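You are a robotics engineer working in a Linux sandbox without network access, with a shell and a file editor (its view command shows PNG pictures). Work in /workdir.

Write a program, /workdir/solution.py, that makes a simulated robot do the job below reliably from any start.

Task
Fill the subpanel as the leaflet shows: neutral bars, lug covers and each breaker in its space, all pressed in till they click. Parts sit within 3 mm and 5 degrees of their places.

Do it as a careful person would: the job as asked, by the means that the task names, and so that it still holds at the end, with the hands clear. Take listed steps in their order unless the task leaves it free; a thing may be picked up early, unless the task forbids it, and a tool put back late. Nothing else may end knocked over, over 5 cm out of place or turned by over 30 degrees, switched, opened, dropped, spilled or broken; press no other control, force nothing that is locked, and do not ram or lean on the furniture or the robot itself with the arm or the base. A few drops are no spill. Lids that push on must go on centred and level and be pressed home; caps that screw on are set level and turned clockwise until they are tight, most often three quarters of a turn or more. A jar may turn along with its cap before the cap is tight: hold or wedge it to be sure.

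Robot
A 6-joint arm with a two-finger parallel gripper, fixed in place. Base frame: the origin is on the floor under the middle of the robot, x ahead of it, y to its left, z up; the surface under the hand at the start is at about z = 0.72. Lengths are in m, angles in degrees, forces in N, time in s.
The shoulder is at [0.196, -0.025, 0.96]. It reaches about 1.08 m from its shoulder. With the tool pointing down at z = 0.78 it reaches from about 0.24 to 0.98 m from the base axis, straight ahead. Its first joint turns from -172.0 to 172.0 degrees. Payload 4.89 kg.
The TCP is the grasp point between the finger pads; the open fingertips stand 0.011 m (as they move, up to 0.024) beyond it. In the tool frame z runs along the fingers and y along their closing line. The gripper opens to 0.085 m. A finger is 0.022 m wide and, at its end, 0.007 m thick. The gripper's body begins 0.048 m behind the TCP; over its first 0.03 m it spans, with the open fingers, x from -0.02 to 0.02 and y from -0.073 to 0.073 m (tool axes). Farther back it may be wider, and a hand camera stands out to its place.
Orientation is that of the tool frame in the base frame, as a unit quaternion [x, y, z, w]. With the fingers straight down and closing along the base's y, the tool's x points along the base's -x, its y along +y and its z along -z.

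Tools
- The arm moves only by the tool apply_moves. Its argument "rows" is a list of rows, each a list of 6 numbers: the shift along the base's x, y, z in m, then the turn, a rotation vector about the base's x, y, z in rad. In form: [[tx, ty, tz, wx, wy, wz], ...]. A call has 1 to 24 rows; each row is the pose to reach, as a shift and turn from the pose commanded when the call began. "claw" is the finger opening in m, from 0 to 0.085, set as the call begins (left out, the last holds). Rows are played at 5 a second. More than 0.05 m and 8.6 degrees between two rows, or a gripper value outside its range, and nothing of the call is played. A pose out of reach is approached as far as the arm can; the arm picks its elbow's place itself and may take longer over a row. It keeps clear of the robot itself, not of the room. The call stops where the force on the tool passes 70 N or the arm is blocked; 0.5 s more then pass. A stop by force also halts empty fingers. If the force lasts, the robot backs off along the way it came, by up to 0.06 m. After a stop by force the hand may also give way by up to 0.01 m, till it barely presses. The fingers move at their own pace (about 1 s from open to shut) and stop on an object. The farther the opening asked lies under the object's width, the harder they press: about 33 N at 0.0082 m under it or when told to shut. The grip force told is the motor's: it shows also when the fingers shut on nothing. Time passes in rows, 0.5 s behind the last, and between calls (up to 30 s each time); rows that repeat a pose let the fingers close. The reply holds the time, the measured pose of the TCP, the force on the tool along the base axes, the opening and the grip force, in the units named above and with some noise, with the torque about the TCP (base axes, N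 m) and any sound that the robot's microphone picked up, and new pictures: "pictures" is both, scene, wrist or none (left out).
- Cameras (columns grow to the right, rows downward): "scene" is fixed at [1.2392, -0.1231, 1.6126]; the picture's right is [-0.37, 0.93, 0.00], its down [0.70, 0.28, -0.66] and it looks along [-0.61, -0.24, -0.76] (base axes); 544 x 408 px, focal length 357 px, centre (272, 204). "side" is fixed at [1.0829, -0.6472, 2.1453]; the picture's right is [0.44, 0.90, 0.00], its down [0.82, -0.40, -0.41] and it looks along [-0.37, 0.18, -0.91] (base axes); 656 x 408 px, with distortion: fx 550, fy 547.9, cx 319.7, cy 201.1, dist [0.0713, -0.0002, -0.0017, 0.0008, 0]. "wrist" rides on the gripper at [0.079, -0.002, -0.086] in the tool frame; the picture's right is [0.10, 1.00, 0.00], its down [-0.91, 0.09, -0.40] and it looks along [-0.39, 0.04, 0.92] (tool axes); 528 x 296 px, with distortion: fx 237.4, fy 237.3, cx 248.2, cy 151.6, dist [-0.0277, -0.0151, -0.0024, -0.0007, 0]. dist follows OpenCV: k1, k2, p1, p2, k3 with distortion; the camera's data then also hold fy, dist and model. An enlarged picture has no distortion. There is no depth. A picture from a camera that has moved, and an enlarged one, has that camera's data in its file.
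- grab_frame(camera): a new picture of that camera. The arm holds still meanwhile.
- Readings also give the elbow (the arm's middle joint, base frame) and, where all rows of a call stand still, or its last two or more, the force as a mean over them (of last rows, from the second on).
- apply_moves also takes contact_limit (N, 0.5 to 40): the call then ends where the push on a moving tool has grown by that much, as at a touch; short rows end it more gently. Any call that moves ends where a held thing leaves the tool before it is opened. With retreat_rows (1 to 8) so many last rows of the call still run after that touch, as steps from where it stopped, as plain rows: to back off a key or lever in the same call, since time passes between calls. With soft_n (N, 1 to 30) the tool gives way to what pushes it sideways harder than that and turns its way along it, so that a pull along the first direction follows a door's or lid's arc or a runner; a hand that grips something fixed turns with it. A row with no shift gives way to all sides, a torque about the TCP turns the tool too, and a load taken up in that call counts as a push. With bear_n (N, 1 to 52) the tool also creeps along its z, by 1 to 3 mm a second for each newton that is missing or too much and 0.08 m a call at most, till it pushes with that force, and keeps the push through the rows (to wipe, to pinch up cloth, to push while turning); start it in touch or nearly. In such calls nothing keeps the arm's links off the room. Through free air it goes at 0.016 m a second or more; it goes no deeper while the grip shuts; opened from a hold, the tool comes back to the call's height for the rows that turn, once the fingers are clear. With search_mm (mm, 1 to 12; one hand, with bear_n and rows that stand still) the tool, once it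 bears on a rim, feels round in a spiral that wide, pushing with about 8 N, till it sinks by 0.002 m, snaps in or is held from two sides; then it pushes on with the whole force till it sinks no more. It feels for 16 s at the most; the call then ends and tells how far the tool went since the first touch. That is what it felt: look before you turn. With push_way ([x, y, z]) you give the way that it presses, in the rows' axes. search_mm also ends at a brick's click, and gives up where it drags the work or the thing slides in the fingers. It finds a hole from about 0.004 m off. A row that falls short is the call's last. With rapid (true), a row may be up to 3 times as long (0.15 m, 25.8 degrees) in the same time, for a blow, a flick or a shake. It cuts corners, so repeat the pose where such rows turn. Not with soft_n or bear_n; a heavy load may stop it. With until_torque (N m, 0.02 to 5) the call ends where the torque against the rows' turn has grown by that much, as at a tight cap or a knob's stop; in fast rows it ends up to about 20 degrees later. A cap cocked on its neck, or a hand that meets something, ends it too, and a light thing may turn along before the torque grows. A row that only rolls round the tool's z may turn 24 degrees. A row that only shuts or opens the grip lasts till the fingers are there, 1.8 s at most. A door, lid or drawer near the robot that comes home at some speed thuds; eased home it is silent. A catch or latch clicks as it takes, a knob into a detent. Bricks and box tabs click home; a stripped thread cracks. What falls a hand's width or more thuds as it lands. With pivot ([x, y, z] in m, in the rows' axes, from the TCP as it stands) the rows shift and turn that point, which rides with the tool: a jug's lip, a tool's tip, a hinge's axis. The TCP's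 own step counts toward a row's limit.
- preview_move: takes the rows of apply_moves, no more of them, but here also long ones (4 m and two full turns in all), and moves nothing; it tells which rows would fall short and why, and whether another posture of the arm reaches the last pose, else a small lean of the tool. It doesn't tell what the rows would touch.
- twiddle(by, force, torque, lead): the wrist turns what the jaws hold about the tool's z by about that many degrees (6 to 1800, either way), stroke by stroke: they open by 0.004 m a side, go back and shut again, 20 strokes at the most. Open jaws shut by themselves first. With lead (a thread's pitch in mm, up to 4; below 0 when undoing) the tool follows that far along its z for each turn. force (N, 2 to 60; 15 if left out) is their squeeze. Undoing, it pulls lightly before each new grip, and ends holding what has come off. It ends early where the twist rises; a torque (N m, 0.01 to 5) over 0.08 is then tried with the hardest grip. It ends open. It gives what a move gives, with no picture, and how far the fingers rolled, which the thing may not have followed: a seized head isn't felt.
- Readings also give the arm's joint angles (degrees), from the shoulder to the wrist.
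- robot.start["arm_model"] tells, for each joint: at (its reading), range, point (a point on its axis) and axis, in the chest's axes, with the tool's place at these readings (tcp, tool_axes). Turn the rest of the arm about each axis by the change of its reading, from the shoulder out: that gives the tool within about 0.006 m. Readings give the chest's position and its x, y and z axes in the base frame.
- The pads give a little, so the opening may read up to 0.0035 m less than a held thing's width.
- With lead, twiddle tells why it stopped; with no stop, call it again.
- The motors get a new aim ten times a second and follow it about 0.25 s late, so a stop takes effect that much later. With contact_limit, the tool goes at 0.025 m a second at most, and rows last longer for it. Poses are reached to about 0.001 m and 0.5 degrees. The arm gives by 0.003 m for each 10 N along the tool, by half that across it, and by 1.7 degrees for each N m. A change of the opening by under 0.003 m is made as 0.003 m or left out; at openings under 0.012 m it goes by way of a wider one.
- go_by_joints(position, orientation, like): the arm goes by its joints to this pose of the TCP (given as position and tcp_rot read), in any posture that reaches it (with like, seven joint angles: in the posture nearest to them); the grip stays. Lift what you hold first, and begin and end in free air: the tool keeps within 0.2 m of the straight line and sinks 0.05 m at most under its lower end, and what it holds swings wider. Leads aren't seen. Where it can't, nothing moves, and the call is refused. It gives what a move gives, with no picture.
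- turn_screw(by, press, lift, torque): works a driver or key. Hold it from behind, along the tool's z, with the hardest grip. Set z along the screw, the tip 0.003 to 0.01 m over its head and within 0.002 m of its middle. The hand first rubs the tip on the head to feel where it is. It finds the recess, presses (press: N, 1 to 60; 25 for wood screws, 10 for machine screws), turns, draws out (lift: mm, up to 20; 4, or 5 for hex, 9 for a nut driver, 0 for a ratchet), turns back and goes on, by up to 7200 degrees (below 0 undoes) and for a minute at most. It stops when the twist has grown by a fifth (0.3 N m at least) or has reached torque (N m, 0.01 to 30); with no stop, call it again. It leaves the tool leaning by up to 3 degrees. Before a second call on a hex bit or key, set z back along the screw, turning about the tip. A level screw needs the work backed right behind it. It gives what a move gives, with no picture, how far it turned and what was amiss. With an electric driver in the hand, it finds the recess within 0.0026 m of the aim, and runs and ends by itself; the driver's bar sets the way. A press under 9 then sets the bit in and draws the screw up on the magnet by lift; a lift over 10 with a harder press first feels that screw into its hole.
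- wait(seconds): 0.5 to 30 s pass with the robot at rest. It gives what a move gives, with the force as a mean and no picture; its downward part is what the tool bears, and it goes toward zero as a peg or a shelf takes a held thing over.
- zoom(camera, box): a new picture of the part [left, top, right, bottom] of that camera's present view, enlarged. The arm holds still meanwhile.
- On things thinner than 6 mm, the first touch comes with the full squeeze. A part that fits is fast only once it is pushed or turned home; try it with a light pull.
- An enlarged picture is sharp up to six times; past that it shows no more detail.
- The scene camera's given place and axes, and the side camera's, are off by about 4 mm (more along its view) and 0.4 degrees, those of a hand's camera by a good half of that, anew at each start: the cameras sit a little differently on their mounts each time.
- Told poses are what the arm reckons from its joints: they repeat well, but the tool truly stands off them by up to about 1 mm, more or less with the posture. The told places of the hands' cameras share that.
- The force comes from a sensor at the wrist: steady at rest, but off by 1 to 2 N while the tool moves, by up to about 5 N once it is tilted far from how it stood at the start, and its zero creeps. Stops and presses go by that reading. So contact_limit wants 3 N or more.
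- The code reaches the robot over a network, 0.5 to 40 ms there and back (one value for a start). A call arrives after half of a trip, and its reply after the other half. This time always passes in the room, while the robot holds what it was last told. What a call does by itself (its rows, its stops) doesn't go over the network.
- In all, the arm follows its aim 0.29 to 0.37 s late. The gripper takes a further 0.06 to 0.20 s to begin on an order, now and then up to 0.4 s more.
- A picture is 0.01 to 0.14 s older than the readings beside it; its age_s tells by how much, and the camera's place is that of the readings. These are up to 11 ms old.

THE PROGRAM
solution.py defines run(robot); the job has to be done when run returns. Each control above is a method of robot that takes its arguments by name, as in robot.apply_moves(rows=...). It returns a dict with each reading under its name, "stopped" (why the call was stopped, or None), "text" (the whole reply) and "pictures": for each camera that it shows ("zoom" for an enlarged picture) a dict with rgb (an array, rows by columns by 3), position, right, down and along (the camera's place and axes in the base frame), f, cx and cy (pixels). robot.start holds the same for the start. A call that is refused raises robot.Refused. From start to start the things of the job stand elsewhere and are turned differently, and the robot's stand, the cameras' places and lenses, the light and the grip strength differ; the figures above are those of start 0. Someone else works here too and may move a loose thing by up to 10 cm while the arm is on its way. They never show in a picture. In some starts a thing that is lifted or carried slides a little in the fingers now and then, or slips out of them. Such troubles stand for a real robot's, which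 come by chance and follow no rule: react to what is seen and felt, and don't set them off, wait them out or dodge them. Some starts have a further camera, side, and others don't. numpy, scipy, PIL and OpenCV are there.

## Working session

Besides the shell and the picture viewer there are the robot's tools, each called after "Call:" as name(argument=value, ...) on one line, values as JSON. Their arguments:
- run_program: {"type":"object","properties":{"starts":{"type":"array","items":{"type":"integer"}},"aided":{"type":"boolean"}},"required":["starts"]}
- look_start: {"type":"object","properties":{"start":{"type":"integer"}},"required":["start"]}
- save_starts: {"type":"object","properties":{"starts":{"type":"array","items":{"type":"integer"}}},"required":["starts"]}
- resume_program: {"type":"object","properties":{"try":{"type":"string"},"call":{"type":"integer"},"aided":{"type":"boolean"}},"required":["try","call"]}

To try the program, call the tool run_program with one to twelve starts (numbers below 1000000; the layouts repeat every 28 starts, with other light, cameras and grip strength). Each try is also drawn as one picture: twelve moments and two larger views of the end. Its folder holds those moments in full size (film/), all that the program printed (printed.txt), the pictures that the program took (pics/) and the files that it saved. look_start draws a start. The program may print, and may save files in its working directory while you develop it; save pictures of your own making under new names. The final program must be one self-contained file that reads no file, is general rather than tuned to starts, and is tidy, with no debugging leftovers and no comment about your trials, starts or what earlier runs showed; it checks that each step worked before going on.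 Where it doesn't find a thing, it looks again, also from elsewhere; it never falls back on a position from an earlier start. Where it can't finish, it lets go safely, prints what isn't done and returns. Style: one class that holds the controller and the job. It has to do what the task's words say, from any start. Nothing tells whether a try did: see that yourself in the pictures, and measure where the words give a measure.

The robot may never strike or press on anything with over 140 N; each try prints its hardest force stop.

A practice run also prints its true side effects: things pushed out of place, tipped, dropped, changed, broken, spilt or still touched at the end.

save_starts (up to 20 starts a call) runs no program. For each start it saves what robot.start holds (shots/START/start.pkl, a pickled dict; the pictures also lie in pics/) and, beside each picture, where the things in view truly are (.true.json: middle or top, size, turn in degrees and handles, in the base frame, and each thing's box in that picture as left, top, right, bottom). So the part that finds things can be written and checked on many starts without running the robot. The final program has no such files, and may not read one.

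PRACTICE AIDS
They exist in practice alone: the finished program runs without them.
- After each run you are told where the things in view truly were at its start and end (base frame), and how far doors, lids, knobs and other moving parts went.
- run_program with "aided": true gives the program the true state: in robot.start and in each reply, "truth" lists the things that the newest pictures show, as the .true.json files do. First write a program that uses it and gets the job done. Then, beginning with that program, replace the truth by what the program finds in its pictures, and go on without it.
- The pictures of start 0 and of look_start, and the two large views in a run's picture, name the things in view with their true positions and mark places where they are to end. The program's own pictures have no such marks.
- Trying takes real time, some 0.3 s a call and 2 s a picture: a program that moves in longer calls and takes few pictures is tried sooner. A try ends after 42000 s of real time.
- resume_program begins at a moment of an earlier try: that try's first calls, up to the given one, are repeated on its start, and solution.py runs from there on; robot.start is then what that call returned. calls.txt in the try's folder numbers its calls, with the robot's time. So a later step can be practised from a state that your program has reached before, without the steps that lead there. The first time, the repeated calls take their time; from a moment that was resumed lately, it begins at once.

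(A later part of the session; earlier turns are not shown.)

```bash
cd /workdir && cat dev/4_parts.py dev/5_arm.py
```

```text
# ---------------------------------------------------------------- colours and parts
# A tint is (red less green, blue less green, brightness) in logarithms, against the panel's grey floor.

TINTS = {"black": ((0.03, -0.01, -0.35), (0.035, 0.035, 0.35)),
         "white": ((0.01, -0.03, 0.68), (0.04, 0.04, 0.28)),
         "yellow": ((0.12, -0.8, 0.3), (0.1, 0.25, 0.4)),
         "orange": ((0.58, -0.45, 0.1), (0.15, 0.18, 0.35)),
         "red": ((0.8, 0.07, -0.05), (0.24, 0.15, 0.35)),
         "blue": ((-0.22, 0.37, 0.0), (0.14, 0.12, 0.35)),
         "green": ((-0.48, -0.47, -0.1), (0.2, 0.2, 0.4))}
SHADED_TINT = ((0.15, -0.14, -0.5), (0.06, 0.07, 0.4))
GROUND_SPREAD = (0.035, 0.05, 0.35)
LEVEL = np.eye(6)[:, [0, 1, 2, 5]]  # the motions that keep a thing level


def tints_of(log):
    return log @ np.float32([[1, 0, 1 / 3], [-1, -1, 1 / 3], [0, 1, 1 / 3]])


def median_tint(views, points, others):
    sights = [(view, points[in_sight(view, points, others)]) for view in views]
    return np.median(np.vstack([tints_of(sample(view.log, project(view, seen)))
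                                for view, seen in sights if len(seen)]), 0)


def make_palette(grey, **grounds):
    """The tints of the paints and the grounds in this light, each with its spread."""
    palette = {name: (grey + tint, spread) for name, (tint, spread) in dict(TINTS, shade=SHADED_TINT).items()}
    return palette | {name: (tint, GROUND_SPREAD) for name, tint in grounds.items()}


def paint_shares(log, palette):
    """For each paint, how likely it is that the pixels show it."""
    tints, odds = tints_of(log), {}
    for name, (tint, spread) in palette.items():
        distance = np.square((tints - np.float32(tint)) / np.float32(spread)) @ np.ones(3, np.float32)
        odds[name] = (1 + distance / 8) ** -5.5 / np.float32(np.prod(spread))
    total = sum(odds.values())
    shares = {name: odd / total for name, odd in odds.items()}
    return dict(shares, steel=shares["white"] + 0.55 * shares["black"], brass=1 - shares["white"] - shares["black"])


def paint_agreement(shape, pose, views, palette, others):
    """For each paint of a part that is in sight, how well the pictures show it in its place."""
    telling = (shape.normals @ pose[2, :3] > 0.6) | np.isin(shape.paints, list(TINTS)[2:])
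    paints, pixels = [np.zeros(0, str)], [np.zeros((0, 3), np.float32)]
    for view in views:
        chosen = seen_skin(view, shape, pose, others)
        chosen = chosen[telling[chosen]]
        if len(chosen):
            paints.append(shape.paints[chosen])
            pixels.append(sample(view.log, project(view, apply(pose, shape.skin[chosen]))))
    paints, shares = np.concatenate(paints), paint_shares(np.vstack(pixels), palette)
    return {paint: shares[paint][paints == paint].mean() for paint in np.unique(paints)}


def sighting(shape, pose, views, palette, others):
    """Rates the guess that a part lies at a pose: merit ranks guesses, sure and plain grade them."""
    support, count = edge_support(shape, pose, views, others)
    agreement = paint_agreement(shape, pose, views, palette, others)
    main = min((share for paint, share in agreement.items() if paint in shape.main_paints), default=0)
    merit = (support - 0.3) * count * shape.step * (0.3 + main + np.mean([main, *agreement.values()]))
    return Record(shape=shape, pose=pose, merit=merit, support=support, paint=main, count=count,
                  sure=count > 25 and support > 0.42 and main > 0.25 and support + 0.3 * main > 0.66,
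                  plain=support > 0.55 and support + 0.3 * main > 0.8)


def views_of(views, point):
    return [view for view in views
            if in_picture(view, project(view, point), -0.02 * pixels_per_metre(view, point))]


def levelled(shape, pose):
    """The nearest pose with a face of the part level."""
    axis = abs(pose[2, :3]).argmax()
    up = pose[:3, axis] * np.sign(pose[2, axis])
    top = apply(pose, shape.centre) + up * (shape.bounds[axis, 1] - shape.centre[axis])
    return nudged(pose, np.r_[0, 0, 0, spin_of(swing(up, Z))], top)


def twins(shape, pose):
    """The poses in which a part fills about the same room."""
    turns = {"bar": turn(X, [0, 90, 180, 270]),
             "cover": np.vstack([turn(X, [0, 90, 180, 270]), turn(Y, [90, 270])])}.get(shape.kind, turn(Z, [0, 180]))
    return pose @ shift(shape.centre) @ frame(turns) @ shift(-shape.centre)


def draw_in(shape, pose, views, others, blurs, freedom=np.eye(6)):
    """Moves a rough pose to where the part's edges show best."""
    sizes = np.r_[1.0, 1.0, 1.5, np.array([2, 2, 1]) / length(shape.bounds[:, 1] - shape.centre)]
    for blur in np.array(blurs) * MM:
        spread = freedom @ freedom.T * blur * sizes
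        pose = climb(edge_merit(shape, pose, views, blur, others), pose, apply(pose, shape.centre),
                     spread @ spread.T + 1e-12 * np.eye(6), 5)
    return refine(shape, pose, views, (2, 1.5), others, freedom)


def settle(shapes, pose, views, palette, others):
    """The best sighting near a pose, among shapes of one size and the ways round that they may lie."""
    shape, found = shapes[0], []
    for twin in twins(shape, pose):
        free = sighting(shape, refine(shape, twin, views, (3, 2, 1.5, 1, 1), others), views, palette, others)
        level = levelled(shape, free.pose)
        if angle_between(level, free.pose) < 28:
            level = refine(shape, level, views, (3, 2, 1.5, 1), others, LEVEL)
            level = sighting(shape, level, views, palette, others)
            level.merit *= 1.5 if shape.kind == "bar" else 1.15
            found.append(level)
        found.append(free)
    best = max(found, key=lambda each: each.merit)
    return max((sighting(shape, best.pose, views, palette, others) for shape in shapes), key=lambda each: each.merit)


def unexplained_edges(view, known, bodies, density):
    """The smoothed edge field as complex numbers, without the edges of the things that are known."""
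    mask = view.fresh.copy()
    for thing in known:
        strike_edges(mask, view, thing, bodies)
    sigma = 2 * MM * density
    field = cv2.GaussianBlur(edge_field(view.log) * mask[..., None], (0, 0), sigma) * np.float32(1.4 * sigma)
    field = field.view(np.complex64)[..., 0]
    return field / np.maximum(abs(field), 1)


def sweep(views, palette, base, axes, known, bodies):
    """The mean edges, as complex numbers in the base's axes, and paints that the views show in a grid."""
    points = np.stack([plane_grid(base, axes[0], axes[1], z) for z in axes[2]])
    coarse, names = points[2::4, 2::4, 2::4], [*TINTS, "steel"]
    owners = np.ix_(*(np.minimum(np.arange(fine) // 4, few - 1) for fine, few in zip(points.shape[:3], coarse.shape)))
    points = points.reshape(-1, 3)
    edges, paints = np.zeros(len(points), np.complex64), np.zeros((len(points), len(names)), np.float32)
    counts = np.zeros(len(points), np.float32)
    for view in views:
        raised = coarse.reshape(-1, 3) + 8 * MM * Z
        seen = np.flatnonzero(in_sight(view, raised, bodies, -25).reshape(coarse.shape[:3])[owners])
        pixels = project(view, points[seen])
        within = in_picture(view, pixels)
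        if within.any():
            seen, (columns, rows) = seen[within], np.rint(pixels[within]).astype(int).T
            middle = points[seen[::50]].mean(0)
            along = unit(project(view, middle + MM * base[:3, 0]) - project(view, middle)) @ [1, 1j]
            field = unexplained_edges(view, known, bodies, pixels_per_metre(view, middle))
            shares = paint_shares(view.log[::2, ::2], palette)
            edges[seen] += np.conj(field[rows, columns]) * np.complex64(along ** 2)
            paints[seen] += np.dstack([shares[name] for name in names])[rows // 2, columns // 2]
            counts[seen] += 1
    counts = np.maximum(counts, 1.5)
    return edges / counts, dict(zip(names, np.ascontiguousarray(paints.T) / counts))


def height_map(bodies, base, xs, ys):
    """How high the bodies reach over each point of a grid."""
    heights = np.full((len(ys), len(xs)), -1, np.float32)
    hulls = [apply(inverse(base) @ pose, corners(box)) for pose, boxes in bodies for box in boxes]
    for hull in sorted(hulls, key=lambda points: points[:, 2].max()):
        cells = np.rint((hull[:, :2] - [xs[0], ys[0]]) / (xs[1] - xs[0])).astype(np.int32)
        cv2.fillConvexPoly(heights, cv2.convexHull(cells), float(hull[:, 2].max()))
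    return heights


def guesses(shapes, views, palette, base, region, known, bodies, barred):
    """Rough poses at which parts of these shapes may rest in a region, the likeliest first."""
    cell = np.array([3, 3, 5]) * MM
    axes = [np.arange(low - 0.06, high + 0.06, step) for (low, high), step in zip(region, cell)]
    axes.append(np.arange(-0.04, 0.165, cell[2]))
    edges, paints = sweep(views, palette, base, axes, known, bodies[1:])
    heights, window = height_map(bodies, base, *axes[:2]), np.ones((17, 17))
    lowest, highest = np.maximum(cv2.erode(heights, window), -0.016), cv2.dilate(heights, window)
    highest[:20] = highest[-20:] = highest[:, :20] = highest[:, -20:] = -1
    highest[height_map(barred, base, *axes[:2]) > 0] = -1
    highest = np.minimum(highest, 0.012 if barred else 0.07)
    strides, zs, found = np.array([1, len(axes[0]), heights.size]), axes[2][:, None, None], []
    for shape, rest in itertools.product(shapes, (np.eye(3), turn(X, 90), turn(Y, 90), turn(X, 180))):
        above = shape.centre + 10 * rest[2]
        half = abs(rest[2]) @ (shape.bounds[:, 1] - shape.centre)
        top = shape.centre + half * rest[2]
        lines = np.flatnonzero((abs(shape.ways @ rest[2]) < 0.1) & ~hidden(shape.edges, above, shape.boxes)
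                               & ((shape.edges - shape.centre) @ rest[2] > 0.2 * half))
        spots = np.flatnonzero((shape.normals @ rest[2] > 0.9) & np.isin(shape.paints, shape.main_paints))
        lines, spots = lines[::1 + len(lines) // 70], spots[::1 + len(spots) // 30]
        hues = {paint: shape.skin[spots][shape.paints[spots] == paint] - top for paint in set(shape.paints[spots])}
        resting = (zs - 2 * half > lowest - 4 * MM) & (zs - 2 * half < highest + 4 * MM) & (zs - half > heights - 5 * MM)
        cells = np.flatnonzero(resting)
        cells = cells[sum(paints[paint][cells] for paint in shape.main_paints) > 0.25]
        uneven = (highest - lowest).ravel()[cells % heights.size] > 8 * MM
        best, turns = np.zeros(len(cells)), np.zeros((len(cells), 3, 3))
        for yaw, lean in itertools.product(range(0, 360, 9), (0, -14, 14)):
            rotation, some = turn(Z, yaw) @ turn(Y, lean) @ rest, np.flatnonzero(uneven | (lean == 0))

            def cells_at(points):
                return cells[some, None] + np.rint(points @ rotation.T / cell).astype(int) @ strides

            share = sum(paints[paint][cells_at(points)].sum(1) for paint, points in hues.items()) / len(spots)
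            some, share = some[share > 0.35], share[share > 0.35]
            ways = np.complex64(-(shape.ways[lines] @ rotation.T @ [1, -1j, 0]) ** 2)
            merit = share * (edges[cells_at(shape.edges[lines] - top)] @ ways).real / len(lines)
            better = merit > best[some]
            best[some[better]], turns[some[better]] = merit[better], rotation
        places = np.column_stack([axis[i] for axis, i in zip(axes, np.unravel_index(cells, resting.shape)[::-1])])
        for _ in range(8):
            if best.max(initial=0) > 0.1:
                index = best.argmax()
                pose = base @ frame(turns[index], places[index]) @ shift(-top)
                found.append(Record(shape=shape, pose=pose, merit=best[index]))
                best[length((places - places[index])[:, :2]) < 0.025] = 0
    return sorted(found, key=lambda guess: -guess.merit)


def alike(shape, shapes):
    """The shape and the others of its size."""
    return [shape] + [other for other in shapes if other is not shape and np.allclose(other.bounds, shape.bounds)]


def overlap(thing, bodies):
    """The share of a thing's core that lies inside the bodies."""
    core = apply(thing.pose, thing.shape.skin - 2.5 * MM * thing.shape.normals)
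    within = np.zeros(len(core), bool)
    for pose, boxes in bodies:
        within |= inside(apply(inverse(pose), core), boxes)
    return within.mean()


def rests(thing, bodies):
    """Whether the bodies touch a thing so that it would stay where it is."""
    points, centre = apply(thing.pose, thing.shape.edges), apply(thing.pose, thing.shape.centre)
    touching = np.zeros(len(points), bool)
    for pose, boxes in bodies:
        touching |= inside(apply(inverse(pose), points), boxes + [-4 * MM, 4 * MM])
    if not touching.any() or points[touching, 2].min() > centre[2]:
        return False
    hull = cv2.convexHull(np.float32((points[touching] - centre)[:, :2] / MM))
    return cv2.pointPolygonTest(hull, (0, 0), True) > -12


def find_parts(rough, shapes, views, palette, bodies):
    """The parts that the pictures bear out among rough guesses."""
    def taken(things):
        return [(thing.pose, thing.shape.bounds[None] if thing.shape.kind == "cover" else thing.shape.boxes)
                for thing in things]

    plain, doubtful = [], []
    for guess in rough:
        others, shape = bodies + taken(plain), guess.shape
        near = views_of(views, apply(guess.pose, shape.centre))
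        if not near or overlap(guess, taken(plain)) > 0.2:
            continue
        level = angle_between(guess.pose, levelled(shape, guess.pose)) < 1
        for freedom in (LEVEL, np.eye(6)) if level else (np.eye(6),):
            first = sighting(shape, draw_in(shape, guess.pose, near, others, (3, 1.5), freedom), near, palette, others)
            if first.support > 0.3 and overlap(first, others) < 0.45:
                found = settle(alike(shape, shapes), first.pose, near, palette, others)
                if found.sure and overlap(found, others) < 0.1:
                    (plain if found.plain else doubtful).append(found)
                    if found.plain:
                        break
    parts = []
    for found in sorted(plain + doubtful, key=lambda each: -each.merit):
        if overlap(found, taken(parts)) < 0.1:
            parts.append(found)
    return [part for part in parts if rests(part, bodies + taken(other for other in parts if other is not part))]


def read_spaces(sheet):
    """The colours of the spaces in the leaflet's drawing from above, given a square-on picture of it."""
    bright = sheet.mean(2)
    level = (np.percentile(bright, 15) + np.percentile(bright, 80)) / 2
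    dark = cv2.morphologyEx(np.uint8(bright < level), cv2.MORPH_OPEN, np.ones((7, 7)))
    outlines = cv2.findContours(dark, cv2.RETR_EXTERNAL, cv2.CHAIN_APPROX_SIMPLE)[0]
    for outline in sorted(outlines, key=cv2.contourArea, reverse=True)[:3]:
        left, top, wide, high = cv2.boundingRect(outline)
        if abs(wide / high - 210.4 / 128.2) > 0.12 or cv2.contourArea(outline) < 0.9 * wide * high:
            continue

        def tint_at(xs, ys):
            spots = plane_grid(np.eye(4), xs, ys)[..., :2] * wide / 420.8 + [left + wide / 2, top + high / 2]
            return np.median(tints_of(sample(sheet, spots)).reshape(-1, 3), 0)

        grey, colours = tint_at(np.arange(-30.0, 25, 5), np.arange(65.0, 110, 5)), []
        for space in range(SPACES):
            tint = tint_at((space - 6.5) * PITCH + np.arange(-6, 7, 2), np.r_[-16:-11, 4:16] * 1.0) - grey
            hues = {name: unit(np.array(TINTS[name][0][:2])) @ unit(tint[:2]) for name in POLES if name != "white"}
            colours.append(max(hues, key=hues.get) if length(tint[:2]) > 0.2 else "white" if tint[2] > 0.1 else None)
        return colours
    return [None]


def seats_for(colours):
    """The kinds and places of all parts in the order of the work, or None if the colours make no sense."""
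    seats, space = [("bar", place) for place in HOLDERS] + [("cover", place) for place in LUGS], 0
    while space < SPACES:
        kind = colours[space]
        if kind is None or colours[space:space + POLES[kind]] != [kind] * POLES[kind]:
            return None
        seats.append((kind, ((space + (POLES[kind] - SPACES) / 2) * PITCH, 0, PAN_TOP)))
        space += POLES[kind]
    return seats


# ---------------------------------------------------------------- arm, hand and room

DOWN = np.diag([-1.0, 1.0, -1.0])
OPEN = 85 * MM
TABLE = np.array([[-600, 600], [-208, 368]]) * MM
BOARD = board_design()
POST = np.array([-0.18, -0.1])  # on the robot's stand, from the first joint's axis
LEAFLET = frame(turn(X, 60), [0, 177 * MM, 60 * MM])
LEAFLET_SHEET = np.array([[[-213, 213], [-5, 302], [-10, 2]]]) * MM
LEAFLET_STAND = np.array([[[-216, 216], [168, 350], [-15, 62]], [[-213, 213], [260, 340], [60, 200]]]) * MM


def make_arm(start):
    """The lengths of the arm's links, from the model that the robot tells."""
    model = start["arm_model"]
    point, axis = np.array(model["point"]), np.array(model["axis"])

    def apart(a, b):
        return length(np.cross(point[b] - point[a], axis[a]))

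    return Record(origin=start["chest position"] + point[0], upper=apart(1, 3), fore=apart(3, 4),
                  aside=(point[5] - point[0]) @ axis[1], wrist=abs((point[6] - point[5]) @ axis[5]),
                  hand=(model["tcp"] - point[5]) @ axis[6])


def posture(arm, poses):
    """For tool poses: the joint angles, whether they are well within range, and balls round the links."""
    hub = poses[:, :3, 3] - arm.hand * poses[:, :3, 2] - arm.origin
    radius = np.maximum(length(hub[:, :2]), 2 * arm.aside)
    pan = np.arctan2(hub[:, 1], hub[:, 0]) - np.arcsin(arm.aside / radius)
    plane = turn(Z, np.degrees(pan))
    out, left = plane[:, :, 0], plane[:, :, 1]
    local = np.swapaxes(plane, 1, 2) @ poses[:, :3, :3] @ DOWN
    pitch, lean = np.arctan2(local[:, 0, 2], local[:, 2, 2]), np.arcsin(np.clip(local[:, 1, 2], -1, 1))
    roll = np.arctan2(-local[:, 1, 0], local[:, 1, 1])
    neck = np.cos(pitch)[:, None] * out - np.sin(pitch)[:, None] * Z
    wrist = hub - arm.wrist * neck - arm.aside * left
    bend = np.arccos(np.clip((length(wrist) ** 2 - arm.upper ** 2 - arm.fore ** 2) / (2 * arm.upper * arm.fore), -1, 1))
    lift = (np.arctan2(np.sum(wrist * out, 1), wrist[:, 2])
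            - np.arctan2(arm.fore * np.sin(bend), arm.upper + arm.fore * np.cos(bend)))
    elbow = arm.upper * (np.sin(lift)[:, None] * out + np.cos(lift)[:, None] * Z)
    angles = np.degrees(np.column_stack([pan, lift, bend, lift + bend - pitch, lean + np.pi / 2, roll]))
    easy = ((angles > [-120, -30, 13, 20, 28, -171]) & (angles < [160, 85, 145, 178, 143, 171])).all(1)
    balls = [(share * elbow + aside * left, 0.066) for share in np.linspace(0.4, 1, 8) for aside in (0.1, 0.14, 0.18)]
    balls += [(elbow + aside * left, 0.064) for aside in (0, 0.04, 0.08)]
    balls += [(elbow + share * (wrist - elbow), 0.046) for share in np.arange(0.1, 1.01, 0.1)]
    balls += [(wrist + aside * left, 0.048) for aside in (-0.02, 0.045, 0.09, arm.aside)]
    balls += [(hub - back * neck, 0.048) for back in (0.05, 0.12)]
    balls += [(hub + ahead * poses[:, :3, 2], 0.046) for ahead in (-0.02, 0.02, 0.06)]
    centres, radii = np.stack([ball for ball, _ in balls], 1), np.array([radius for _, radius in balls])
    easy &= (length(centres[..., :2] - POST) - radii).min(1) > 0.087
    return angles, easy, centres + arm.origin, radii


def fingertip(opening):
    """How far the fingertips stand beyond the TCP at an opening."""
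    return (np.sqrt(57.15 ** 2 - (opening / MM / 2 - 5.5) ** 2) - 32.95) * MM


def hand_boxes(camera, opening, closing=None):
    """Boxes round the hand in the tool frame, the two pads first, as it goes from one opening to another."""
    closing = opening if closing is None else closing
    inner, face = closing / MM / 2, opening / MM / 2
    tip, drawn = fingertip(closing) / MM, fingertip(opening) / MM
    fingers = [((-11, 11), (inner, face + 7.3), (drawn - 37.5, tip)),
               ((-8, 8), (inner + 4, face + 14), (drawn - 20, tip - 8)),
               ((-9, 9), (inner + 4, face + 20), (drawn - 36, tip - 19)),
               ((-19.5, 19.5), (inner - 2, face + 31), (-48, tip - 37))]
    boxes = [(x, sorted(side * np.array(y)), z) for x, y, z in fingers for side in (-1, 1)]
    x, y, z = camera / MM
    boxes += [((-14, 14), (-58, 58), (-50, -34)), ((-20, 20), (-73, 73), (-100, -48)),
              ((-32, 32), (-32, 32), (-160, -72)), ((-54, 42), (-20, 20), (-160, -80)),
              ((-20, 20), (-47, 47), (-160, -90)), ((30, x), (-12, 12), (z - 32, z - 4)),
              ((x - 16, x + 26), (y - 17, y + 17), (z - 32, z + 6))]
    return np.array(boxes) * MM


def make_solids(bodies):
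    """The boxes of bodies, given as pairs of a pose and boxes, in one table for the collision tests."""
    return Record(centres=np.vstack([apply(pose, boxes.mean(2)) for pose, boxes in bodies]),
                  halves=np.vstack([np.diff(boxes)[..., 0] / 2 for _, boxes in bodies]),
                  axes=np.vstack([np.tile(pose[:3, :3], (len(boxes), 1, 1)) for pose, boxes in bodies]))


def offsets_in(solids, points):
    """Where points lie in each solid's own axes, from its middle."""
    axes = np.hstack(solids.axes)
    origin = np.einsum("ki,kij->kj", solids.centres, solids.axes)
    return (points @ axes).reshape(points.shape[:-1] + origin.shape) - origin


def nearby(solids, points, reach):
    """Those solids that come within reach of the points' bounding box."""
    extent = np.einsum("kij,kj->ki", abs(solids.axes), solids.halves) + reach
    points = points.reshape(-1, 3)
    keep = ((solids.centres + extent > points.min(0)) & (solids.centres - extent < points.max(0))).all(1)
    keep[0] = True
    return Record(centres=solids.centres[keep], halves=solids.halves[keep], axes=solids.axes[keep])


def ball_gaps(centres, radii, solids):
    solids = nearby(solids, centres, radii.max() + 0.03)
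    beyond = np.maximum(abs(offsets_in(solids, centres)) - solids.halves, 0)
    return (length(beyond).min(2) - radii).min(1)


def box_gaps(poses, boxes, solids, enough=0.03):
    """For each pose, the least gap between the boxes that it carries and the solids."""
    if len(poses) > 200:
        return np.concatenate([box_gaps(poses[i:i + 200], boxes, solids, enough) for i in range(0, len(poses), 200)])
    gaps = np.full(len(poses), enough)
    if not len(poses):
        return gaps
    halves, centres = np.diff(boxes)[..., 0] / 2, apply(poses, boxes.mean(2))
    solids = nearby(solids, centres, length(halves).max() + enough)
    offsets = offsets_in(solids, centres)
    close = length(np.maximum(abs(offsets) - solids.halves, 0)) - length(halves)[:, None] < enough
    n, m, k = np.nonzero(close)
    own = np.swapaxes(poses[n, :3, :3], 1, 2) @ solids.axes[k]
    axes = np.concatenate([np.broadcast_to(np.eye(3), own.shape), own] + [np.cross(own, e) for e in np.eye(3)], 1)
    sizes = length(axes)
    apart = (abs(axes @ offsets[n, m, k, :, None]) - abs(axes) @ solids.halves[k, :, None]
             - abs(axes @ np.swapaxes(own, 1, 2)) @ halves[m, :, None])[..., 0]
    np.minimum.at(gaps, n, np.where(sizes > 0.01, apart / np.maximum(sizes, 0.01), -1).max(1))
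    return gaps


def between(a, b, yaw_hint=0.0, stride=0.02, degrees=4.0):
    """Poses from a (left out) to b: straight, leaning evenly, and turning about z nearest to the hint."""
    leans = [spin_of(swing(-Z, pose[:3, 2])) for pose in (a, b)]
    yaws = [np.degrees(spin_of(spin(-lean) @ pose[:3, :3] @ DOWN)[2]) for lean, pose in zip(leans, (a, b))]
    yaw = yaw_hint + (yaws[1] - yaws[0] - yaw_hint + 180) % 360 - 180
    way, lean = b[:3, 3] - a[:3, 3], leans[1] - leans[0]
    count = 1 + int(max(length(way) / stride, (abs(yaw) + np.degrees(length(lean))) / degrees))
    share = np.arange(1, count + 1)[:, None] / count
    return frame(spin(leans[0] + share * lean) @ turn(Z, yaws[0] + share[:, 0] * yaw) @ DOWN, a[:3, 3] + share * way)
```

```bash
cd /workdir && cat dev/7_job.py dev/rec.py dev/build.py dev/x_survey.py
```

```text
# ---------------------------------------------------------------- the job

class Job:
    """The controller and the job. A step that does not work raises RuntimeError and is tried anew."""

    def __init__(self, robot):
        self.robot, self.reading = robot, robot.start
        self.arm = make_arm(robot.start)
        self.cameras = {name: make_view(picture) for name, picture in robot.start["pictures"].items()}
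        self.mounts = {name: np.eye(4) for name in self.cameras}
        self.bracket = inverse(self.tool) @ self.cameras["wrist"].pose
        self.panel, self.scale, self.shapes = None, 0.97, {}
        self.parts, self.held, self.sounds = [], None, []
        self.surveyed = False

    # ---- state

    @property
    def tool(self):
        return frame(Rotation.from_quat(self.reading["tcp_rot"]).as_matrix(), self.reading["position"])

    def shape(self, kind):
        if (kind, self.scale) not in self.shapes:
            self.shapes[kind, self.scale] = make_shape(kind, self.scale)
        return self.shapes[kind, self.scale]

    def hand(self, opening=None, closing=None):
        opening = min(self.reading["width"], OPEN) if opening is None else opening
        return hand_boxes(self.bracket[:3, 3], opening, closing)

    def furniture(self):
        floor = -BOARD_THICKNESS * self.scale * MM
        ground = np.vstack([[[*TABLE, (floor - 0.05, floor)]], BOARD * self.scale * MM])
        return [(self.panel, ground), (self.panel, LEAFLET_STAND), (self.panel @ LEAFLET, LEAFLET_SHEET)]

    def loose_bodies(self, but=None):
        return [(part.pose, part.shape.boxes) for part in self.parts
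                if part is not but and part is not self.held and part.pose is not None]

    def bodies(self, but=None):
        return self.furniture() + [(self.panel, self.shape("panel").boxes)] + self.loose_bodies(but)

    def solids(self, but=None):
        unseen = [] if self.surveyed else [(self.panel, np.array([[*TABLE, (0, 0.08)]]))]
        return make_solids(self.bodies(but) + unseen)

    # ---- moving

    def command(self, rows, **options):
        """Plays rows; raises if they ended early for any other reason than a touch that was asked for."""
        self.reading = self.robot.apply_moves(rows=np.asarray(rows, float).tolist(), **options)
        text, stopped = self.reading["text"], self.reading["stopped"]
        for line in text.splitlines():
            if line.startswith("heard"):
                self.sounds += re.findall(r"snap|click|pop|thud", line)
        touched = bool(stopped) and "as much as was asked" in stopped
        if stopped and not touched:
            raise RuntimeError(stopped)
        if "out of reach" in text:
            raise RuntimeError("a pose was out of reach")
        return touched

    def follow(self, poses, **options):
        """Goes through poses, which lie a row apart at the most; tells whether a touch ended the way."""
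        for first in range(0, len(poses), 21):
            tool, part = self.tool, poses[first:first + 21]
            rows = np.hstack([part[:, :3, 3] - tool[:3, 3], spin_of(part[:, :3, :3] @ tool[:3, :3].T)])
            if self.command(np.vstack([rows, rows[-1]]), **options):
                return True
        return False

    def slide(self, goal, stride=0.015, **options):
        return self.follow(between(self.tool, goal, stride=stride), **options)

    def set_claw(self, opening):
        self.command(np.zeros((3, 6)), claw=float(np.clip(opening, 0, OPEN)))

    def arm_fits(self, poses, solids):
        _, fits, balls, radii = posture(self.arm, poses)
        for first in range(0, len(poses), 200):
            some = first + np.flatnonzero(fits[first:first + 200])
            if len(some):
                fits[some] = ball_gaps(balls[some], radii, solids) > 0.01
        return fits

    def load(self):
        """The hand and what it holds, as bodies in the tool frame."""
        return [(np.eye(4), self.hand())] + ([(self.held.grip, self.held.shape.boxes)] if self.held else [])

    def route(self, start, goal, load, solids):
        """The lowest way found from one pose to another that keeps clear of everything, or None."""
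        def gaps(poses):
            return np.min([box_gaps(poses @ pose, boxes, solids) for pose, boxes in load], 0)

        ends = np.stack([start, goal])
        angles, end_gaps = posture(self.arm, ends)[0], gaps(ends)
        straight = between(start, goal, np.diff(angles[:, 0] - angles[:, 5])[0])
        places = apply(inverse(self.panel), ends[:, :3, 3])
        for rise, bow in itertools.product((None, 0, 0.02, 0.04, 0.07, 0.1, 0.14, 0.2), (None, 0.0, 0.06, -0.06)):
            keys = [start, goal]
            if rise is not None:
                height = ends[:, 2, 3].max() + rise
                keys[1:1] = [shift((height - pose[2, 3]) * Z) @ pose for pose in ends]
                if bow is not None:
                    thirds = straight[[len(straight) // 8, -1 - len(straight) // 8], :3, :3]
                    ahead = apply(self.panel, [[x, bow, height - self.panel[2, 3]] for x in places[:, 0]])
                    keys[2:2] = [frame(swing(third[:, 2], -Z) @ third, at) for third, at in zip(thirds, ahead)]
            elif bow is not None:
                continue
            for index in range(1, len(keys) - 1):
                inward = unit((self.arm.origin - keys[index][:3, 3]) * [1, 1, 0])
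                pulled = shift(np.outer(np.arange(0, 0.13, 0.01), inward)) @ keys[index]
                keys[index] = pulled[self.arm_fits(pulled, solids).argmax()]
            angles = posture(self.arm, np.stack(keys))[0]
            hints = np.diff(angles[:, 0] - angles[:, 5])
            path = np.concatenate([between(a, b, hint) for a, b, hint in zip(keys, keys[1:], hints)])
            from_ends = length(path[:, None, :3, 3] - ends[:, :3, 3])
            needed = np.minimum(0.02, (end_gaps - 0.003 + 0.15 * np.maximum(from_ends - 0.05, 0)).min(1))
            rolls = posture(self.arm, np.concatenate([start[None], path]))[0][:, 5]
            leaving = (from_ends[:, 0] < 0.03) & (angle_between(path, start) < 6)
            if (abs(np.diff(rolls)).max() < 30 and (self.arm_fits(path, solids) | leaving).all()
                    and (gaps(path) >= needed).all()):
                return path
        return None

    def travel(self, goal):
        path = self.route(self.tool, goal, self.load(), self.solids())
        if path is None:
            raise RuntimeError("there is no clear way")
        self.follow(np.concatenate([path[:-2][:1], path[:-2][1::2], path[-2:]]))

    # ---- looking

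    def zoom(self, camera, box):
        picture = self.robot.zoom(camera=camera, box=[int(round(edge)) for edge in box])["pictures"]["zoom"]
        view = make_view(picture, camera)
        view.pose = view.pose @ self.mounts[camera]
        view.blinds = [(self.tool, self.hand()[:-2] + [-MM, MM])]
        if camera != "wrist":
            _, _, balls, radii = posture(self.arm, self.tool[None])
            view.blinds.append((np.eye(4), balls[0, :, :, None] + radii[:, None, None] * [-1, 1]))
        return view

    def pictures(self, camera, points, grain=None):
        """Enlarged pictures that cover the points: one, or as many as give pixels of about that size."""
        whole = self.cameras[camera]
        if camera == "wrist":
            whole.pose = self.tool @ self.bracket
        pixels = np.clip(project(whole, points), 0, whole.extent)
        low, high = pixels.min(0), pixels.max(0)
        counts = np.ones(2, int)
        if grain is not None:
            tile = whole.extent * grain * pixels_per_metre(whole, points.mean(0))
            counts = np.maximum(np.ceil((high - low) / tile - 0.2).astype(int), 1)
        size = whole.extent * np.clip(((high - low) / whole.extent / (0.95 * counts + 0.05)).max(), 1 / 6, 1)
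        starts = [np.linspace(a, b - s, n) if n > 1 else [(a + b - s) / 2] for a, b, s, n in zip(low, high, size, counts)]
        starts = np.clip(list(itertools.product(*starts)), 0, whole.extent - size)
        return [self.zoom(camera, np.r_[start, start + size]) for start in starts]

    def face(self, target, way, distance, headings=()):
        """Brings the hand's camera to look at a point from about that way and distance.

        headings are directions, to one of which the camera's side of the hand should turn.
        """
        side = unit(np.cross(way, X + 0.1 * Y))
        aside = np.array([(0, 0)] + list(itertools.product((7, 14, 22, 32), range(0, 360, 45))))
        ways = spin(np.radians(aside[:, :1]) * (turn(way, aside[:, 1]) @ side)) @ way
        sight = unit(self.bracket[:3, 2] + 0.7 * Z)
        rolls = turn(sight, np.arange(0, 360, 15.0))
        turns = np.stack([swing(DOWN @ sight, -each) @ DOWN @ rolls for each in ways])
        ranges = np.array([1, 0.85, 0.7, 1.2, 1.5])[:, None, None]
        eyes = target + distance * ranges[..., None] * ways[:, None]
        poses = frame(turns, eyes - turns @ self.bracket[:3, 3])
        costs = (aside[:, :1] + 40 * abs(np.log(ranges)) + 20 * (1 + poses[..., 2, 2])).ravel()
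        poses = poses.reshape(-1, 4, 4)
        angles, easy, _, _ = posture(self.arm, poses)
        costs += 0.04 * abs(angles[:, 5] - posture(self.arm, self.tool[None])[0][0, 5])
        if len(headings):
            costs += 25 * (1 - (poses[:, :3, 0] @ np.transpose(headings)).max(1))
        poses, solids = poses[easy][np.argsort(costs[easy])], self.solids()
        for first in range(0, len(poses), 100):
            some = poses[first:first + 100]
            clear = self.arm_fits(some, solids) & (box_gaps(some, self.hand(), solids) > 0.028)
            for pose in some[clear][:3]:
                if self.route(self.tool, pose, self.load(), solids) is not None:
                    return self.travel(pose)
        raise RuntimeError("there is no place to look from")

    def look_over(self, middle, half, slope, distance, grain=None):
        """Pictures of a box in the panel's frame, seen from above with that slope."""
        way = self.panel[:3, :3] @ unit(np.r_[slope, 1.0])
        short = self.panel[:3, int(half[1] < half[0])]
        self.face(apply(self.panel, middle), way, distance, () if half[0] == half[1] else (short, -short))
        return self.pictures("wrist", apply(self.panel, middle + corners(np.outer(half, [-1, 1]))), grain)

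    # ---- finding the panel

    def sight_panel(self):
        """Finds the panel roughly in the fixed cameras' pictures."""
        shape, found = self.shape("panel"), []
        for name, whole in self.cameras.items():
            if name != "wrist":
                view = self.zoom(name, np.r_[0, 0, whole.extent])
                eye, ahead = view.pose[:3, 3], view.pose[:3, 2]
                _, pose = find_panel(view, shape, eye + ahead * (BOARD_HEIGHT - eye[2]) / ahead[2], 0.4)
                view, = self.pictures(name, apply(pose, 1.25 * corners(shape.bounds)))
                found.append(find_panel(view, shape, pose[:3, 3], 0.08))
        merit, self.panel = max(found, key=lambda match: match[0])
        if merit < 0.08:
            raise RuntimeError("the panel is not in sight")

    def measure_panel(self):
        """Fits the panel's pose and size, and the hand camera's error, to views from all sides."""
        views, sights = [], []
        for x, slope, distance, heading in ((0, (0, 0.1), 0.36, Y), (-0.1, (0.35, 0), 0.23, X),
                                            (0.1, (-0.2, 0), 0.3, X), (0, (0, -0.25), 0.28, -Y),
                                            (0.1, (-0.35, 0), 0.23, -X), (-0.1, (0.2, 0), 0.3, -X)):
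            shape, axes = self.shape("panel"), self.panel[:3, :3]
            self.face(apply(self.panel, x * X), axes @ unit(np.r_[slope, 1.0]), distance, [axes @ heading])
            if not views:
                view, = self.pictures("wrist", apply(self.panel, 1.15 * corners(shape.bounds)))
                (_, self.panel), self.scale = max(
                    ((find_panel(view, make_shape("panel", scale), self.panel[:3, 3], 0.08), scale)
                     for scale in (0.88, 0.92, 0.96, 1.0, 1.04)), key=lambda match: match[0][0])
            shape, pose = self.shape("panel"), self.panel
            stop = self.pictures("wrist", apply(pose, corners(shape.bounds)), 0.8 * MM)
            for blur in (8 * MM, 4 * MM, 2 * MM):
                pose = climb(edge_merit(shape, pose, stop, blur, most=400), pose, pose[:3, 3],
                             blur * np.array([1.2, 1.2, 2, 0, 0, 3]), 6)
            sights.append((stop[0].pose[:3, 3], refine(shape, pose, stop, (3, 2, 2, 1, 1))))
            views += stop
        rays = np.vstack([np.column_stack([np.eye(3), eye - pose[:3, 3]]) for eye, pose in sights])
        *place, growth = np.linalg.lstsq(rays, np.hstack([eye for eye, _ in sights]), rcond=None)[0]
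        along = unit(sum(pose[:3, 0] for _, pose in sights) * [1, 1, 0])
        pose, scale, mount = adjust(frame(swing(X, along), place), self.scale * growth, views,
                                    np.repeat((5, 4, 3, 2, 1), 4), self.mounts["wrist"])
        if edge_support(make_shape("panel", scale), pose, views)[0] < 0.4:
            raise RuntimeError("the panel does not fit its pictures")
        self.panel, self.scale = pose, scale
        self.panel, self.scale, self.mounts["wrist"] = adjust(pose, scale, views, (2, 2, 1.5, 1, 1, 1), mount,
                                                              self.feel_panel())
        return views

    def feel_panel(self):
        """The height of the panel, from a light touch on the floor of its row of spaces."""
        depth = PAN_TOP * self.scale * MM + fingertip(0)
        touch = self.panel @ frame(turn(Z, -90) @ DOWN, [0, -12 * MM, depth])
        self.set_claw(0)
        self.travel(shift(0.09 * Z) @ touch)
        self.slide(shift(10 * MM * Z) @ touch, contact_limit=5)
        if not self.slide(shift(-10 * MM * Z) @ touch, MM, contact_limit=3.5):
            raise RuntimeError("the panel is not where it was seen")
        height = self.tool[2, 3] - depth
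        self.slide(shift(0.1 * Z) @ touch)
        self.set_claw(OPEN)
        return height
# ======== dev recorder ========
import pickle as _pk, time as _time, traceback as _tb
np.set_printoptions(precision=2,suppress=True,linewidth=200)
_LOG=open('log.txt','w',buffering=1); _T0=_time.time(); _V=open('views.pkl','wb'); _N=[0,0]
def note(*a): print(f'[{_time.time()-_T0:.0f}s c{_N[0]} v{_N[1]}]',*a,file=_LOG)
class Rec:
    def __init__(s,r): s.r=r; s.start=r.start; s.Refused=r.Refused; s.spent=0; s.truth=None
    def __getattr__(s,n):
        def f(**k):
            t=_time.time(); _N[0]+=1
            r=getattr(s.r,n)(**k); s.spent+=_time.time()-t
            if r.get('truth') is not None: s.truth=r['truth']
            if n=='apply_moves':
                x=[l for l in r['text'].split('\n') if l.split(':')[0] not in('t','position','tcp_rot','force','mean force','moment','width','grip_force','joint angles','elbow','chest position','chest axes',"joints allow a turn about the tool's z of")]
                if x: note('   !',[l[:150] if 'as was asked' not in l else 'touch' for l in x],r['force'])
            return r
        return f
_zoom=Job.zoom
def _z(self,camera,box):
    v=_zoom(self,camera,box); v.index=_N[1]; _N[1]+=1
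    _pk.dump(dict(png=cv2.imencode('.png',v.rgb.astype(np.uint8))[1],told=v.pose@inverse(self.mounts[camera]),camera=camera,f=v.f,centre=v.centre,blinds=v.blinds,tool=self.tool,width=self.reading['width'],call=_N[0],tag=getattr(self,'tag',''),truth=self.robot.truth),_V); _V.flush()
    return v
Job.zoom=_z
def dump_state(j,name='state.pkl'):
    _pk.dump(dict(start=j.robot.start,**{k:v for k,v in vars(j).items() if k not in('robot','cameras','shapes') and not callable(v)}),open(name,'wb'))
"""build.py [dev|final|lib] [extra files]"""
import sys,glob
mode=sys.argv[1]
src=''.join(open(f).read() for f in sorted(glob.glob('/workdir/dev/[1-9]*_*.py')))
open('/workdir/dev/lib.py','w').write(src)
if mode=='dev': src+='\n\n'+open('/workdir/dev/rec.py').read()+''.join('\n'+open(f).read() for f in sys.argv[2:])
if mode!='lib': open('/workdir/solution.py','w').write(src)
def run(robot):
    j=Job(Rec(robot))
    try:
        j.sight_panel(); note('coarse',j.panel[:3,3]*1000)
        fp=j.feel_panel
        def f():
            z=j.panel[2,3]; h=fp(); note('seen',z*1000,j.scale,'felt',h*1000); return h
        j.feel_panel=f
        j.tag='panel'; V=j.measure_panel(); m=j.mounts['wrist']
        note('panel',j.panel[:3,3]*1000,np.degrees(spin_of(j.panel[:3,:3]))[2],j.scale,m[:3,3]*1000,np.degrees(spin_of(m[:3,:3])),edge_support(j.shape('panel'),j.panel,V))
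        j.tag='leaflet'; F=j.panel@LEAFLET; pts=apply(F,corners([[.095,.205],[.025,.105],[0,0]]))
        j.face(pts.mean(0),unit(F[:3,2]+1.2*Z),.24,[j.panel[:3,1],-j.panel[:3,1]]); j.pictures('wrist',pts)
        for side in(1,-1):
            for y in(-.07,.19):
                for slope in((0,0),(-.35*side,.15),(.15*side,.4)):
                    j.tag=f'survey {side} {y}'
                    V=j.look_over(np.array([side*.4,y,.01]),[.2,.15,0],slope,.38,.7*MM)
                    e=apply(inverse(j.panel),V[0].pose[:3,3])-[side*.4,y,0]
                    note(j.tag,slope,e[:2]/e[2],e[2],len(V))
        for x in(-.11,.11):
            for slope in((-.3,-.1),(.3,-.1)):
                j.tag='front'; V=j.look_over(np.array([x,-.165,.01]),[.14,.06,0],slope,.28,.7*MM)
                e=apply(inverse(j.panel),V[0].pose[:3,3])-[x,-.165,0]; note(j.tag,e[:2]/e[2],e[2],len(V))
    except Exception: note(_tb.format_exc()); print('failed')
    note('done',j.robot.spent); dump_state(j)
```

```bash
cd /workdir && cat tools/dv.py tools/t_det.py tools/truth.py tools/gt.py; cat dev/x_probe.py
```

```text
"""dev helpers: load recorded views, draw overlays"""
import pickle,sys,time
sys.path.insert(0,'/workdir/dev');sys.path.insert(0,'/workdir/tools')
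from lib import *
from truth import truth
from mont import mont
np.set_printoptions(precision=2,suppress=True,linewidth=200)
def raw(run):
    out=[]
    with open(f'/workdir/runs/{run}/views.pkl','rb') as f:
        while True:
            try: out.append(pickle.load(f))
            except Exception: return out
def state(run): return pickle.load(open(f'/workdir/runs/{run}/state.pkl','rb'))
def toview(d,mounts=None):
    rgb=cv2.imdecode(d['png'],1); T=d['told']
    v=make_view(dict(rgb=rgb,right=T[:3,0],down=T[:3,1],along=T[:3,2],position=T[:3,3],f=d['f'],cx=d['centre'][0]+.5,cy=d['centre'][1]+.5),d['camera'])
    if mounts: v.pose=v.pose@mounts[d['camera']]
    v.blinds=d['blinds']; v.tag=d['tag']; v.tool=d['tool']; v.width=d['width']
    return v
def draw(v,items,g=.75,z=1,others=()):
    im=(255*(v.rgb[...,::-1]/255)**g).astype(np.uint8).copy()
    if z!=1: im=cv2.resize(im,None,fx=z,fy=z,interpolation=cv2.INTER_CUBIC)
    for it in items:
        sh,P=it[:2]; col=it[2] if len(it)>2 else (0,255,0)
        c=seen_edges(v,sh,P,others)
        for p in (project(v,apply(P,sh.edges[c]))+.5)*z-.5: cv2.circle(im,(int(p[0]*8),int(p[1]*8)),5,col,-1,cv2.LINE_AA,3)
    return im
def save(ims,cols,scale=1,name='a'): cv2.imwrite(f'/workdir/view/{name}.png',mont(ims,cols,scale))
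SURVEYS=(4,5,8,9,12,15,21,23,24,27)
def survey(s,tags=('survey','front')):
    r=f'011_start{s}'; S=state(r); S['panel']=shift(S['scale']*MM*Z)@S['panel']
    return S,[toview(d,S['mounts']) for d in raw(r) if d['tag'].startswith(tags)]
def stops(V): return [list(g) for _,g in itertools.groupby(V,lambda v:tuple(np.round(v.tool[:3,3],2)))]
def ortho(W,P,xs,ys,h=0):
    G=plane_grid(P,xs,ys,h); out=np.zeros(G.shape,np.float32)
    for v in W:
        p=project(v,G); m=in_picture(v,p); out[m]=sample(v.rgb,p)[m]
    return out
def job(S):
    j=Job(Record(start=S['start'],Refused=KeyError))
    for k,v in S.items():
        if k!='start': setattr(j,k,v)
    return j
def palette(s,j,V):
    _,P=survey(s,('panel',)); sh=j.shape('panel'); B=j.bodies()
    grey=median_tint(P,apply(j.panel,sh.skin[(sh.paints=='steel')&(sh.skin[:,2]<.005)&(sh.normals[:,2]>.9)]),B)
    xs=np.r_[np.arange(.25,.41,.02),-np.arange(.25,.41,.02)]
    return make_palette(grey,board=median_tint(V,plane_grid(j.panel,xs,np.arange(-.14,.15,.02)).reshape(-1,3),B),table=median_tint(V,plane_grid(j.panel,xs*1.3,np.arange(.2,.33,.02),-.013).reshape(-1,3),B))
def crops(V,sh,P,n=4,size=.06,px=260,over=True,g=.75):
    c=apply(P,sh.centre); out=[]
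    W=sorted([v for v in V if in_picture(v,project(v,c),25)],key=lambda v:-np.min(np.r_[project(v,c),v.extent-project(v,c)]))
    W=[min(T,key=W.index) for T in stops([v for v in V if any(v is w for w in W)])] if 0 else W
    for v in W[:n]:
        r=size*pixels_per_metre(v,c); m=project(v,c); z=px/2/r
        im=cv2.warpAffine((255*(v.rgb[...,::-1]/255)**g).astype(np.uint8),np.array([[z,0,px/2-z*m[0]],[0,z,px/2-z*m[1]]]),(px,px),flags=cv2.INTER_CUBIC)
        if over:
            for p in (project(v,apply(P,sh.edges[seen_edges(v,sh,P)]))-m)*z+px/2: cv2.circle(im,(int(p[0]*8),int(p[1]*8)),4,(0,255,0),-1,cv2.LINE_AA,3)
        out.append(im)
    return out+[np.zeros((px,px,3),np.uint8)]*(n-len(out))
import sys; sys.path.insert(0,'/workdir/tools')
from dv import *
G=pickle.load(open('/workdir/tools/gt.pkl','rb'))
for s in map(int,sys.argv[1:]):
    S,V=survey(s); j=job(S); pal=palette(s,j,V); t=time.time()
    sh=[j.shape(k) for k in ['bar','cover',*POLES]]; pan=Record(shape=j.shape('panel'),pose=j.panel)
    for v in V: strike_edges(v.fresh,v,pan,j.furniture()[1:])
    g=guesses(sh,V,pal,j.panel,[[-.58,.58],[-.21,.3]],[],j.bodies(),[(j.panel,pan.shape.bounds[None])]); t1=time.time()
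    F=find_parts(g,sh,V,pal,j.bodies()); out=[]; used=set()
    for r,T in zip(G[s],truth(s)):
        c=apply(r[1],j.shape(r[0]).centre); d=[length(apply(f.pose,f.shape.centre)-c) for f in F]; i=np.argmin(d); f=F[i]
        if d[i]>.01: out.append('%s%d:MISS'%(r[0][:2],r[3])); continue
        used.add(i); a=angle_between(f.pose,r[1]) if r[0] in POLES else np.degrees(np.arccos(min(1,f.pose[:3,2]@r[1][:3,2])))
        tilt=np.degrees(np.arccos(np.clip(f.pose[2,2],-1,1)))
        out.append('%s%d:%.0f,%.0f'%(r[0][:2],r[3],f.support*100,f.paint*100)+(' KIND' if f.shape.kind!=r[0] else '')+(' ANG%d'%a if a>14 else '')+(' TILT%d'%tilt if abs(tilt-r[3])>3 else '')+(' D%.1f'%(d[i]*1000) if d[i]>.0015 else ''))
    print(s,'%.0f+%.0fs'%(t1-t,time.time()-t1),len(g),' '.join(out),'| FALSE',[(f.shape.kind,'%.2f %.2f %d'%(f.support,f.paint,f.count),apply(inverse(j.panel),f.pose[:3,3])) for i,f in enumerate(F) if i not in used],flush=True)
    pickle.dump([(f.shape.kind,f.pose) for f in F],open(f'/workdir/runs/011_start{s}/found.pkl','wb'))
import json,numpy as np
def truth(s):
    T={}
    for c in ['side','scene','wrist']:
        try: th=json.load(open(f'/workdir/shots/{s}/pics/000_{c}.true.json'))['things']
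        except FileNotFoundError: continue
        for t in th: T[(t['name'],tuple(t['centre']))]=dict(t,kind={'neutral':'bar','yellow':'cover'}.get(t['name'].split()[0],t['name'].split()[0]))
    return list(T.values())
import sys; sys.path.insert(0,'/workdir/tools')
from dv import *
out={}
for s in SURVEYS:
    S,V=survey(s); res=[]
    for t in truth(s):
        sh=make_shape(t['kind'],S['scale']); c=np.array(t['centre'])-1.3*MM*Z
        W=[v for v in V if in_picture(v,project(v,c),-20)]
        if t['tilt'] in(0,180): C=[turn(Z,t['yaw'])@turn(X,t['tilt'])]
        else: C=[turn(Z,y)@turn(X if t['kind']=='bar' else Y,g*t['tilt']) for y in range(0,360,8) for g in((1,-1) if t['kind'] in POLES else (1,))]
        C=[frame(R,c-R@sh.centre) for R in C]
        sc=[edge_merit(sh,P,W,2*MM)(P[None])[0] for P in C]
        best=[]
        for i in np.argsort(sc)[::-1][:6]:
            P=C[i]
            if t['tilt']:
                for b in (2*MM,MM): P=climb(edge_merit(sh,P,W,b),P,c,np.r_[[.7*MM]*3,[b*60]*3],5)
            P=refine(sh,P,W,(2,1.5,1,1)); best.append((edge_support(sh,P,W)[0],P))
        q,P=max(best,key=lambda x:x[0]); res.append((t['kind'],P,q,t['tilt'],(apply(P,sh.centre)-t['centre'])*1000,np.degrees(np.arccos(P[2,2]))))
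    out[s]=res
    up=[r for r in res if r[3]==0 and r[0] in POLES]
    print(s,'foot',np.array([(r[1][2,3]-S['panel'][2,3])*1000 for r in up]).round(1),'err',np.mean([r[4] for r in up],0),np.std([r[4] for r in up],0))
    print('    ',' '.join('%s%d/%d:%.2f'%(r[0][:2],r[3],r[5],r[2]) for r in res))
pickle.dump(out,open('/workdir/tools/gt.pkl','wb'))
def run(robot):
    j=Job(Rec(robot)); rng=np.random.default_rng(0); out=[]
    tool=j.tool
    n=0
    while n<700:
        pan=np.radians(rng.uniform(-135,-70) if n%3 else rng.uniform(-70,40)); r=rng.uniform(.45,.95)
        p=np.array([.06+r*np.cos(pan),r*np.sin(pan),rng.uniform(.73,1.15)])
        R=turn(turn(Z,rng.uniform(0,360))@X,rng.uniform(0,65))@turn(Z,rng.uniform(0,360))@DOWN
        P=frame(R,p); a,easy,_,_=posture(j.arm,P[None])
        if not easy[0]: continue
        a0=posture(j.arm,tool[None])[0]
        path=between(tool,P,(a[0,0]-a[0,5])-(a0[0,0]-a0[0,5]),stride=.25,degrees=45)
        rows=np.hstack([path[:,:3,3]-tool[:3,3],spin_of(path[:,:3,:3]@tool[:3,:3].T)])
        try: t=robot.preview_move(rows=rows.tolist())
        except robot.Refused as e: t=dict(text='REF '+str(e))
        if n==0: note(t)
        out.append((path,t['text'])); n+=1
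    _pk.dump((j.arm,out),open('probe.pkl','wb')); note('done')
```

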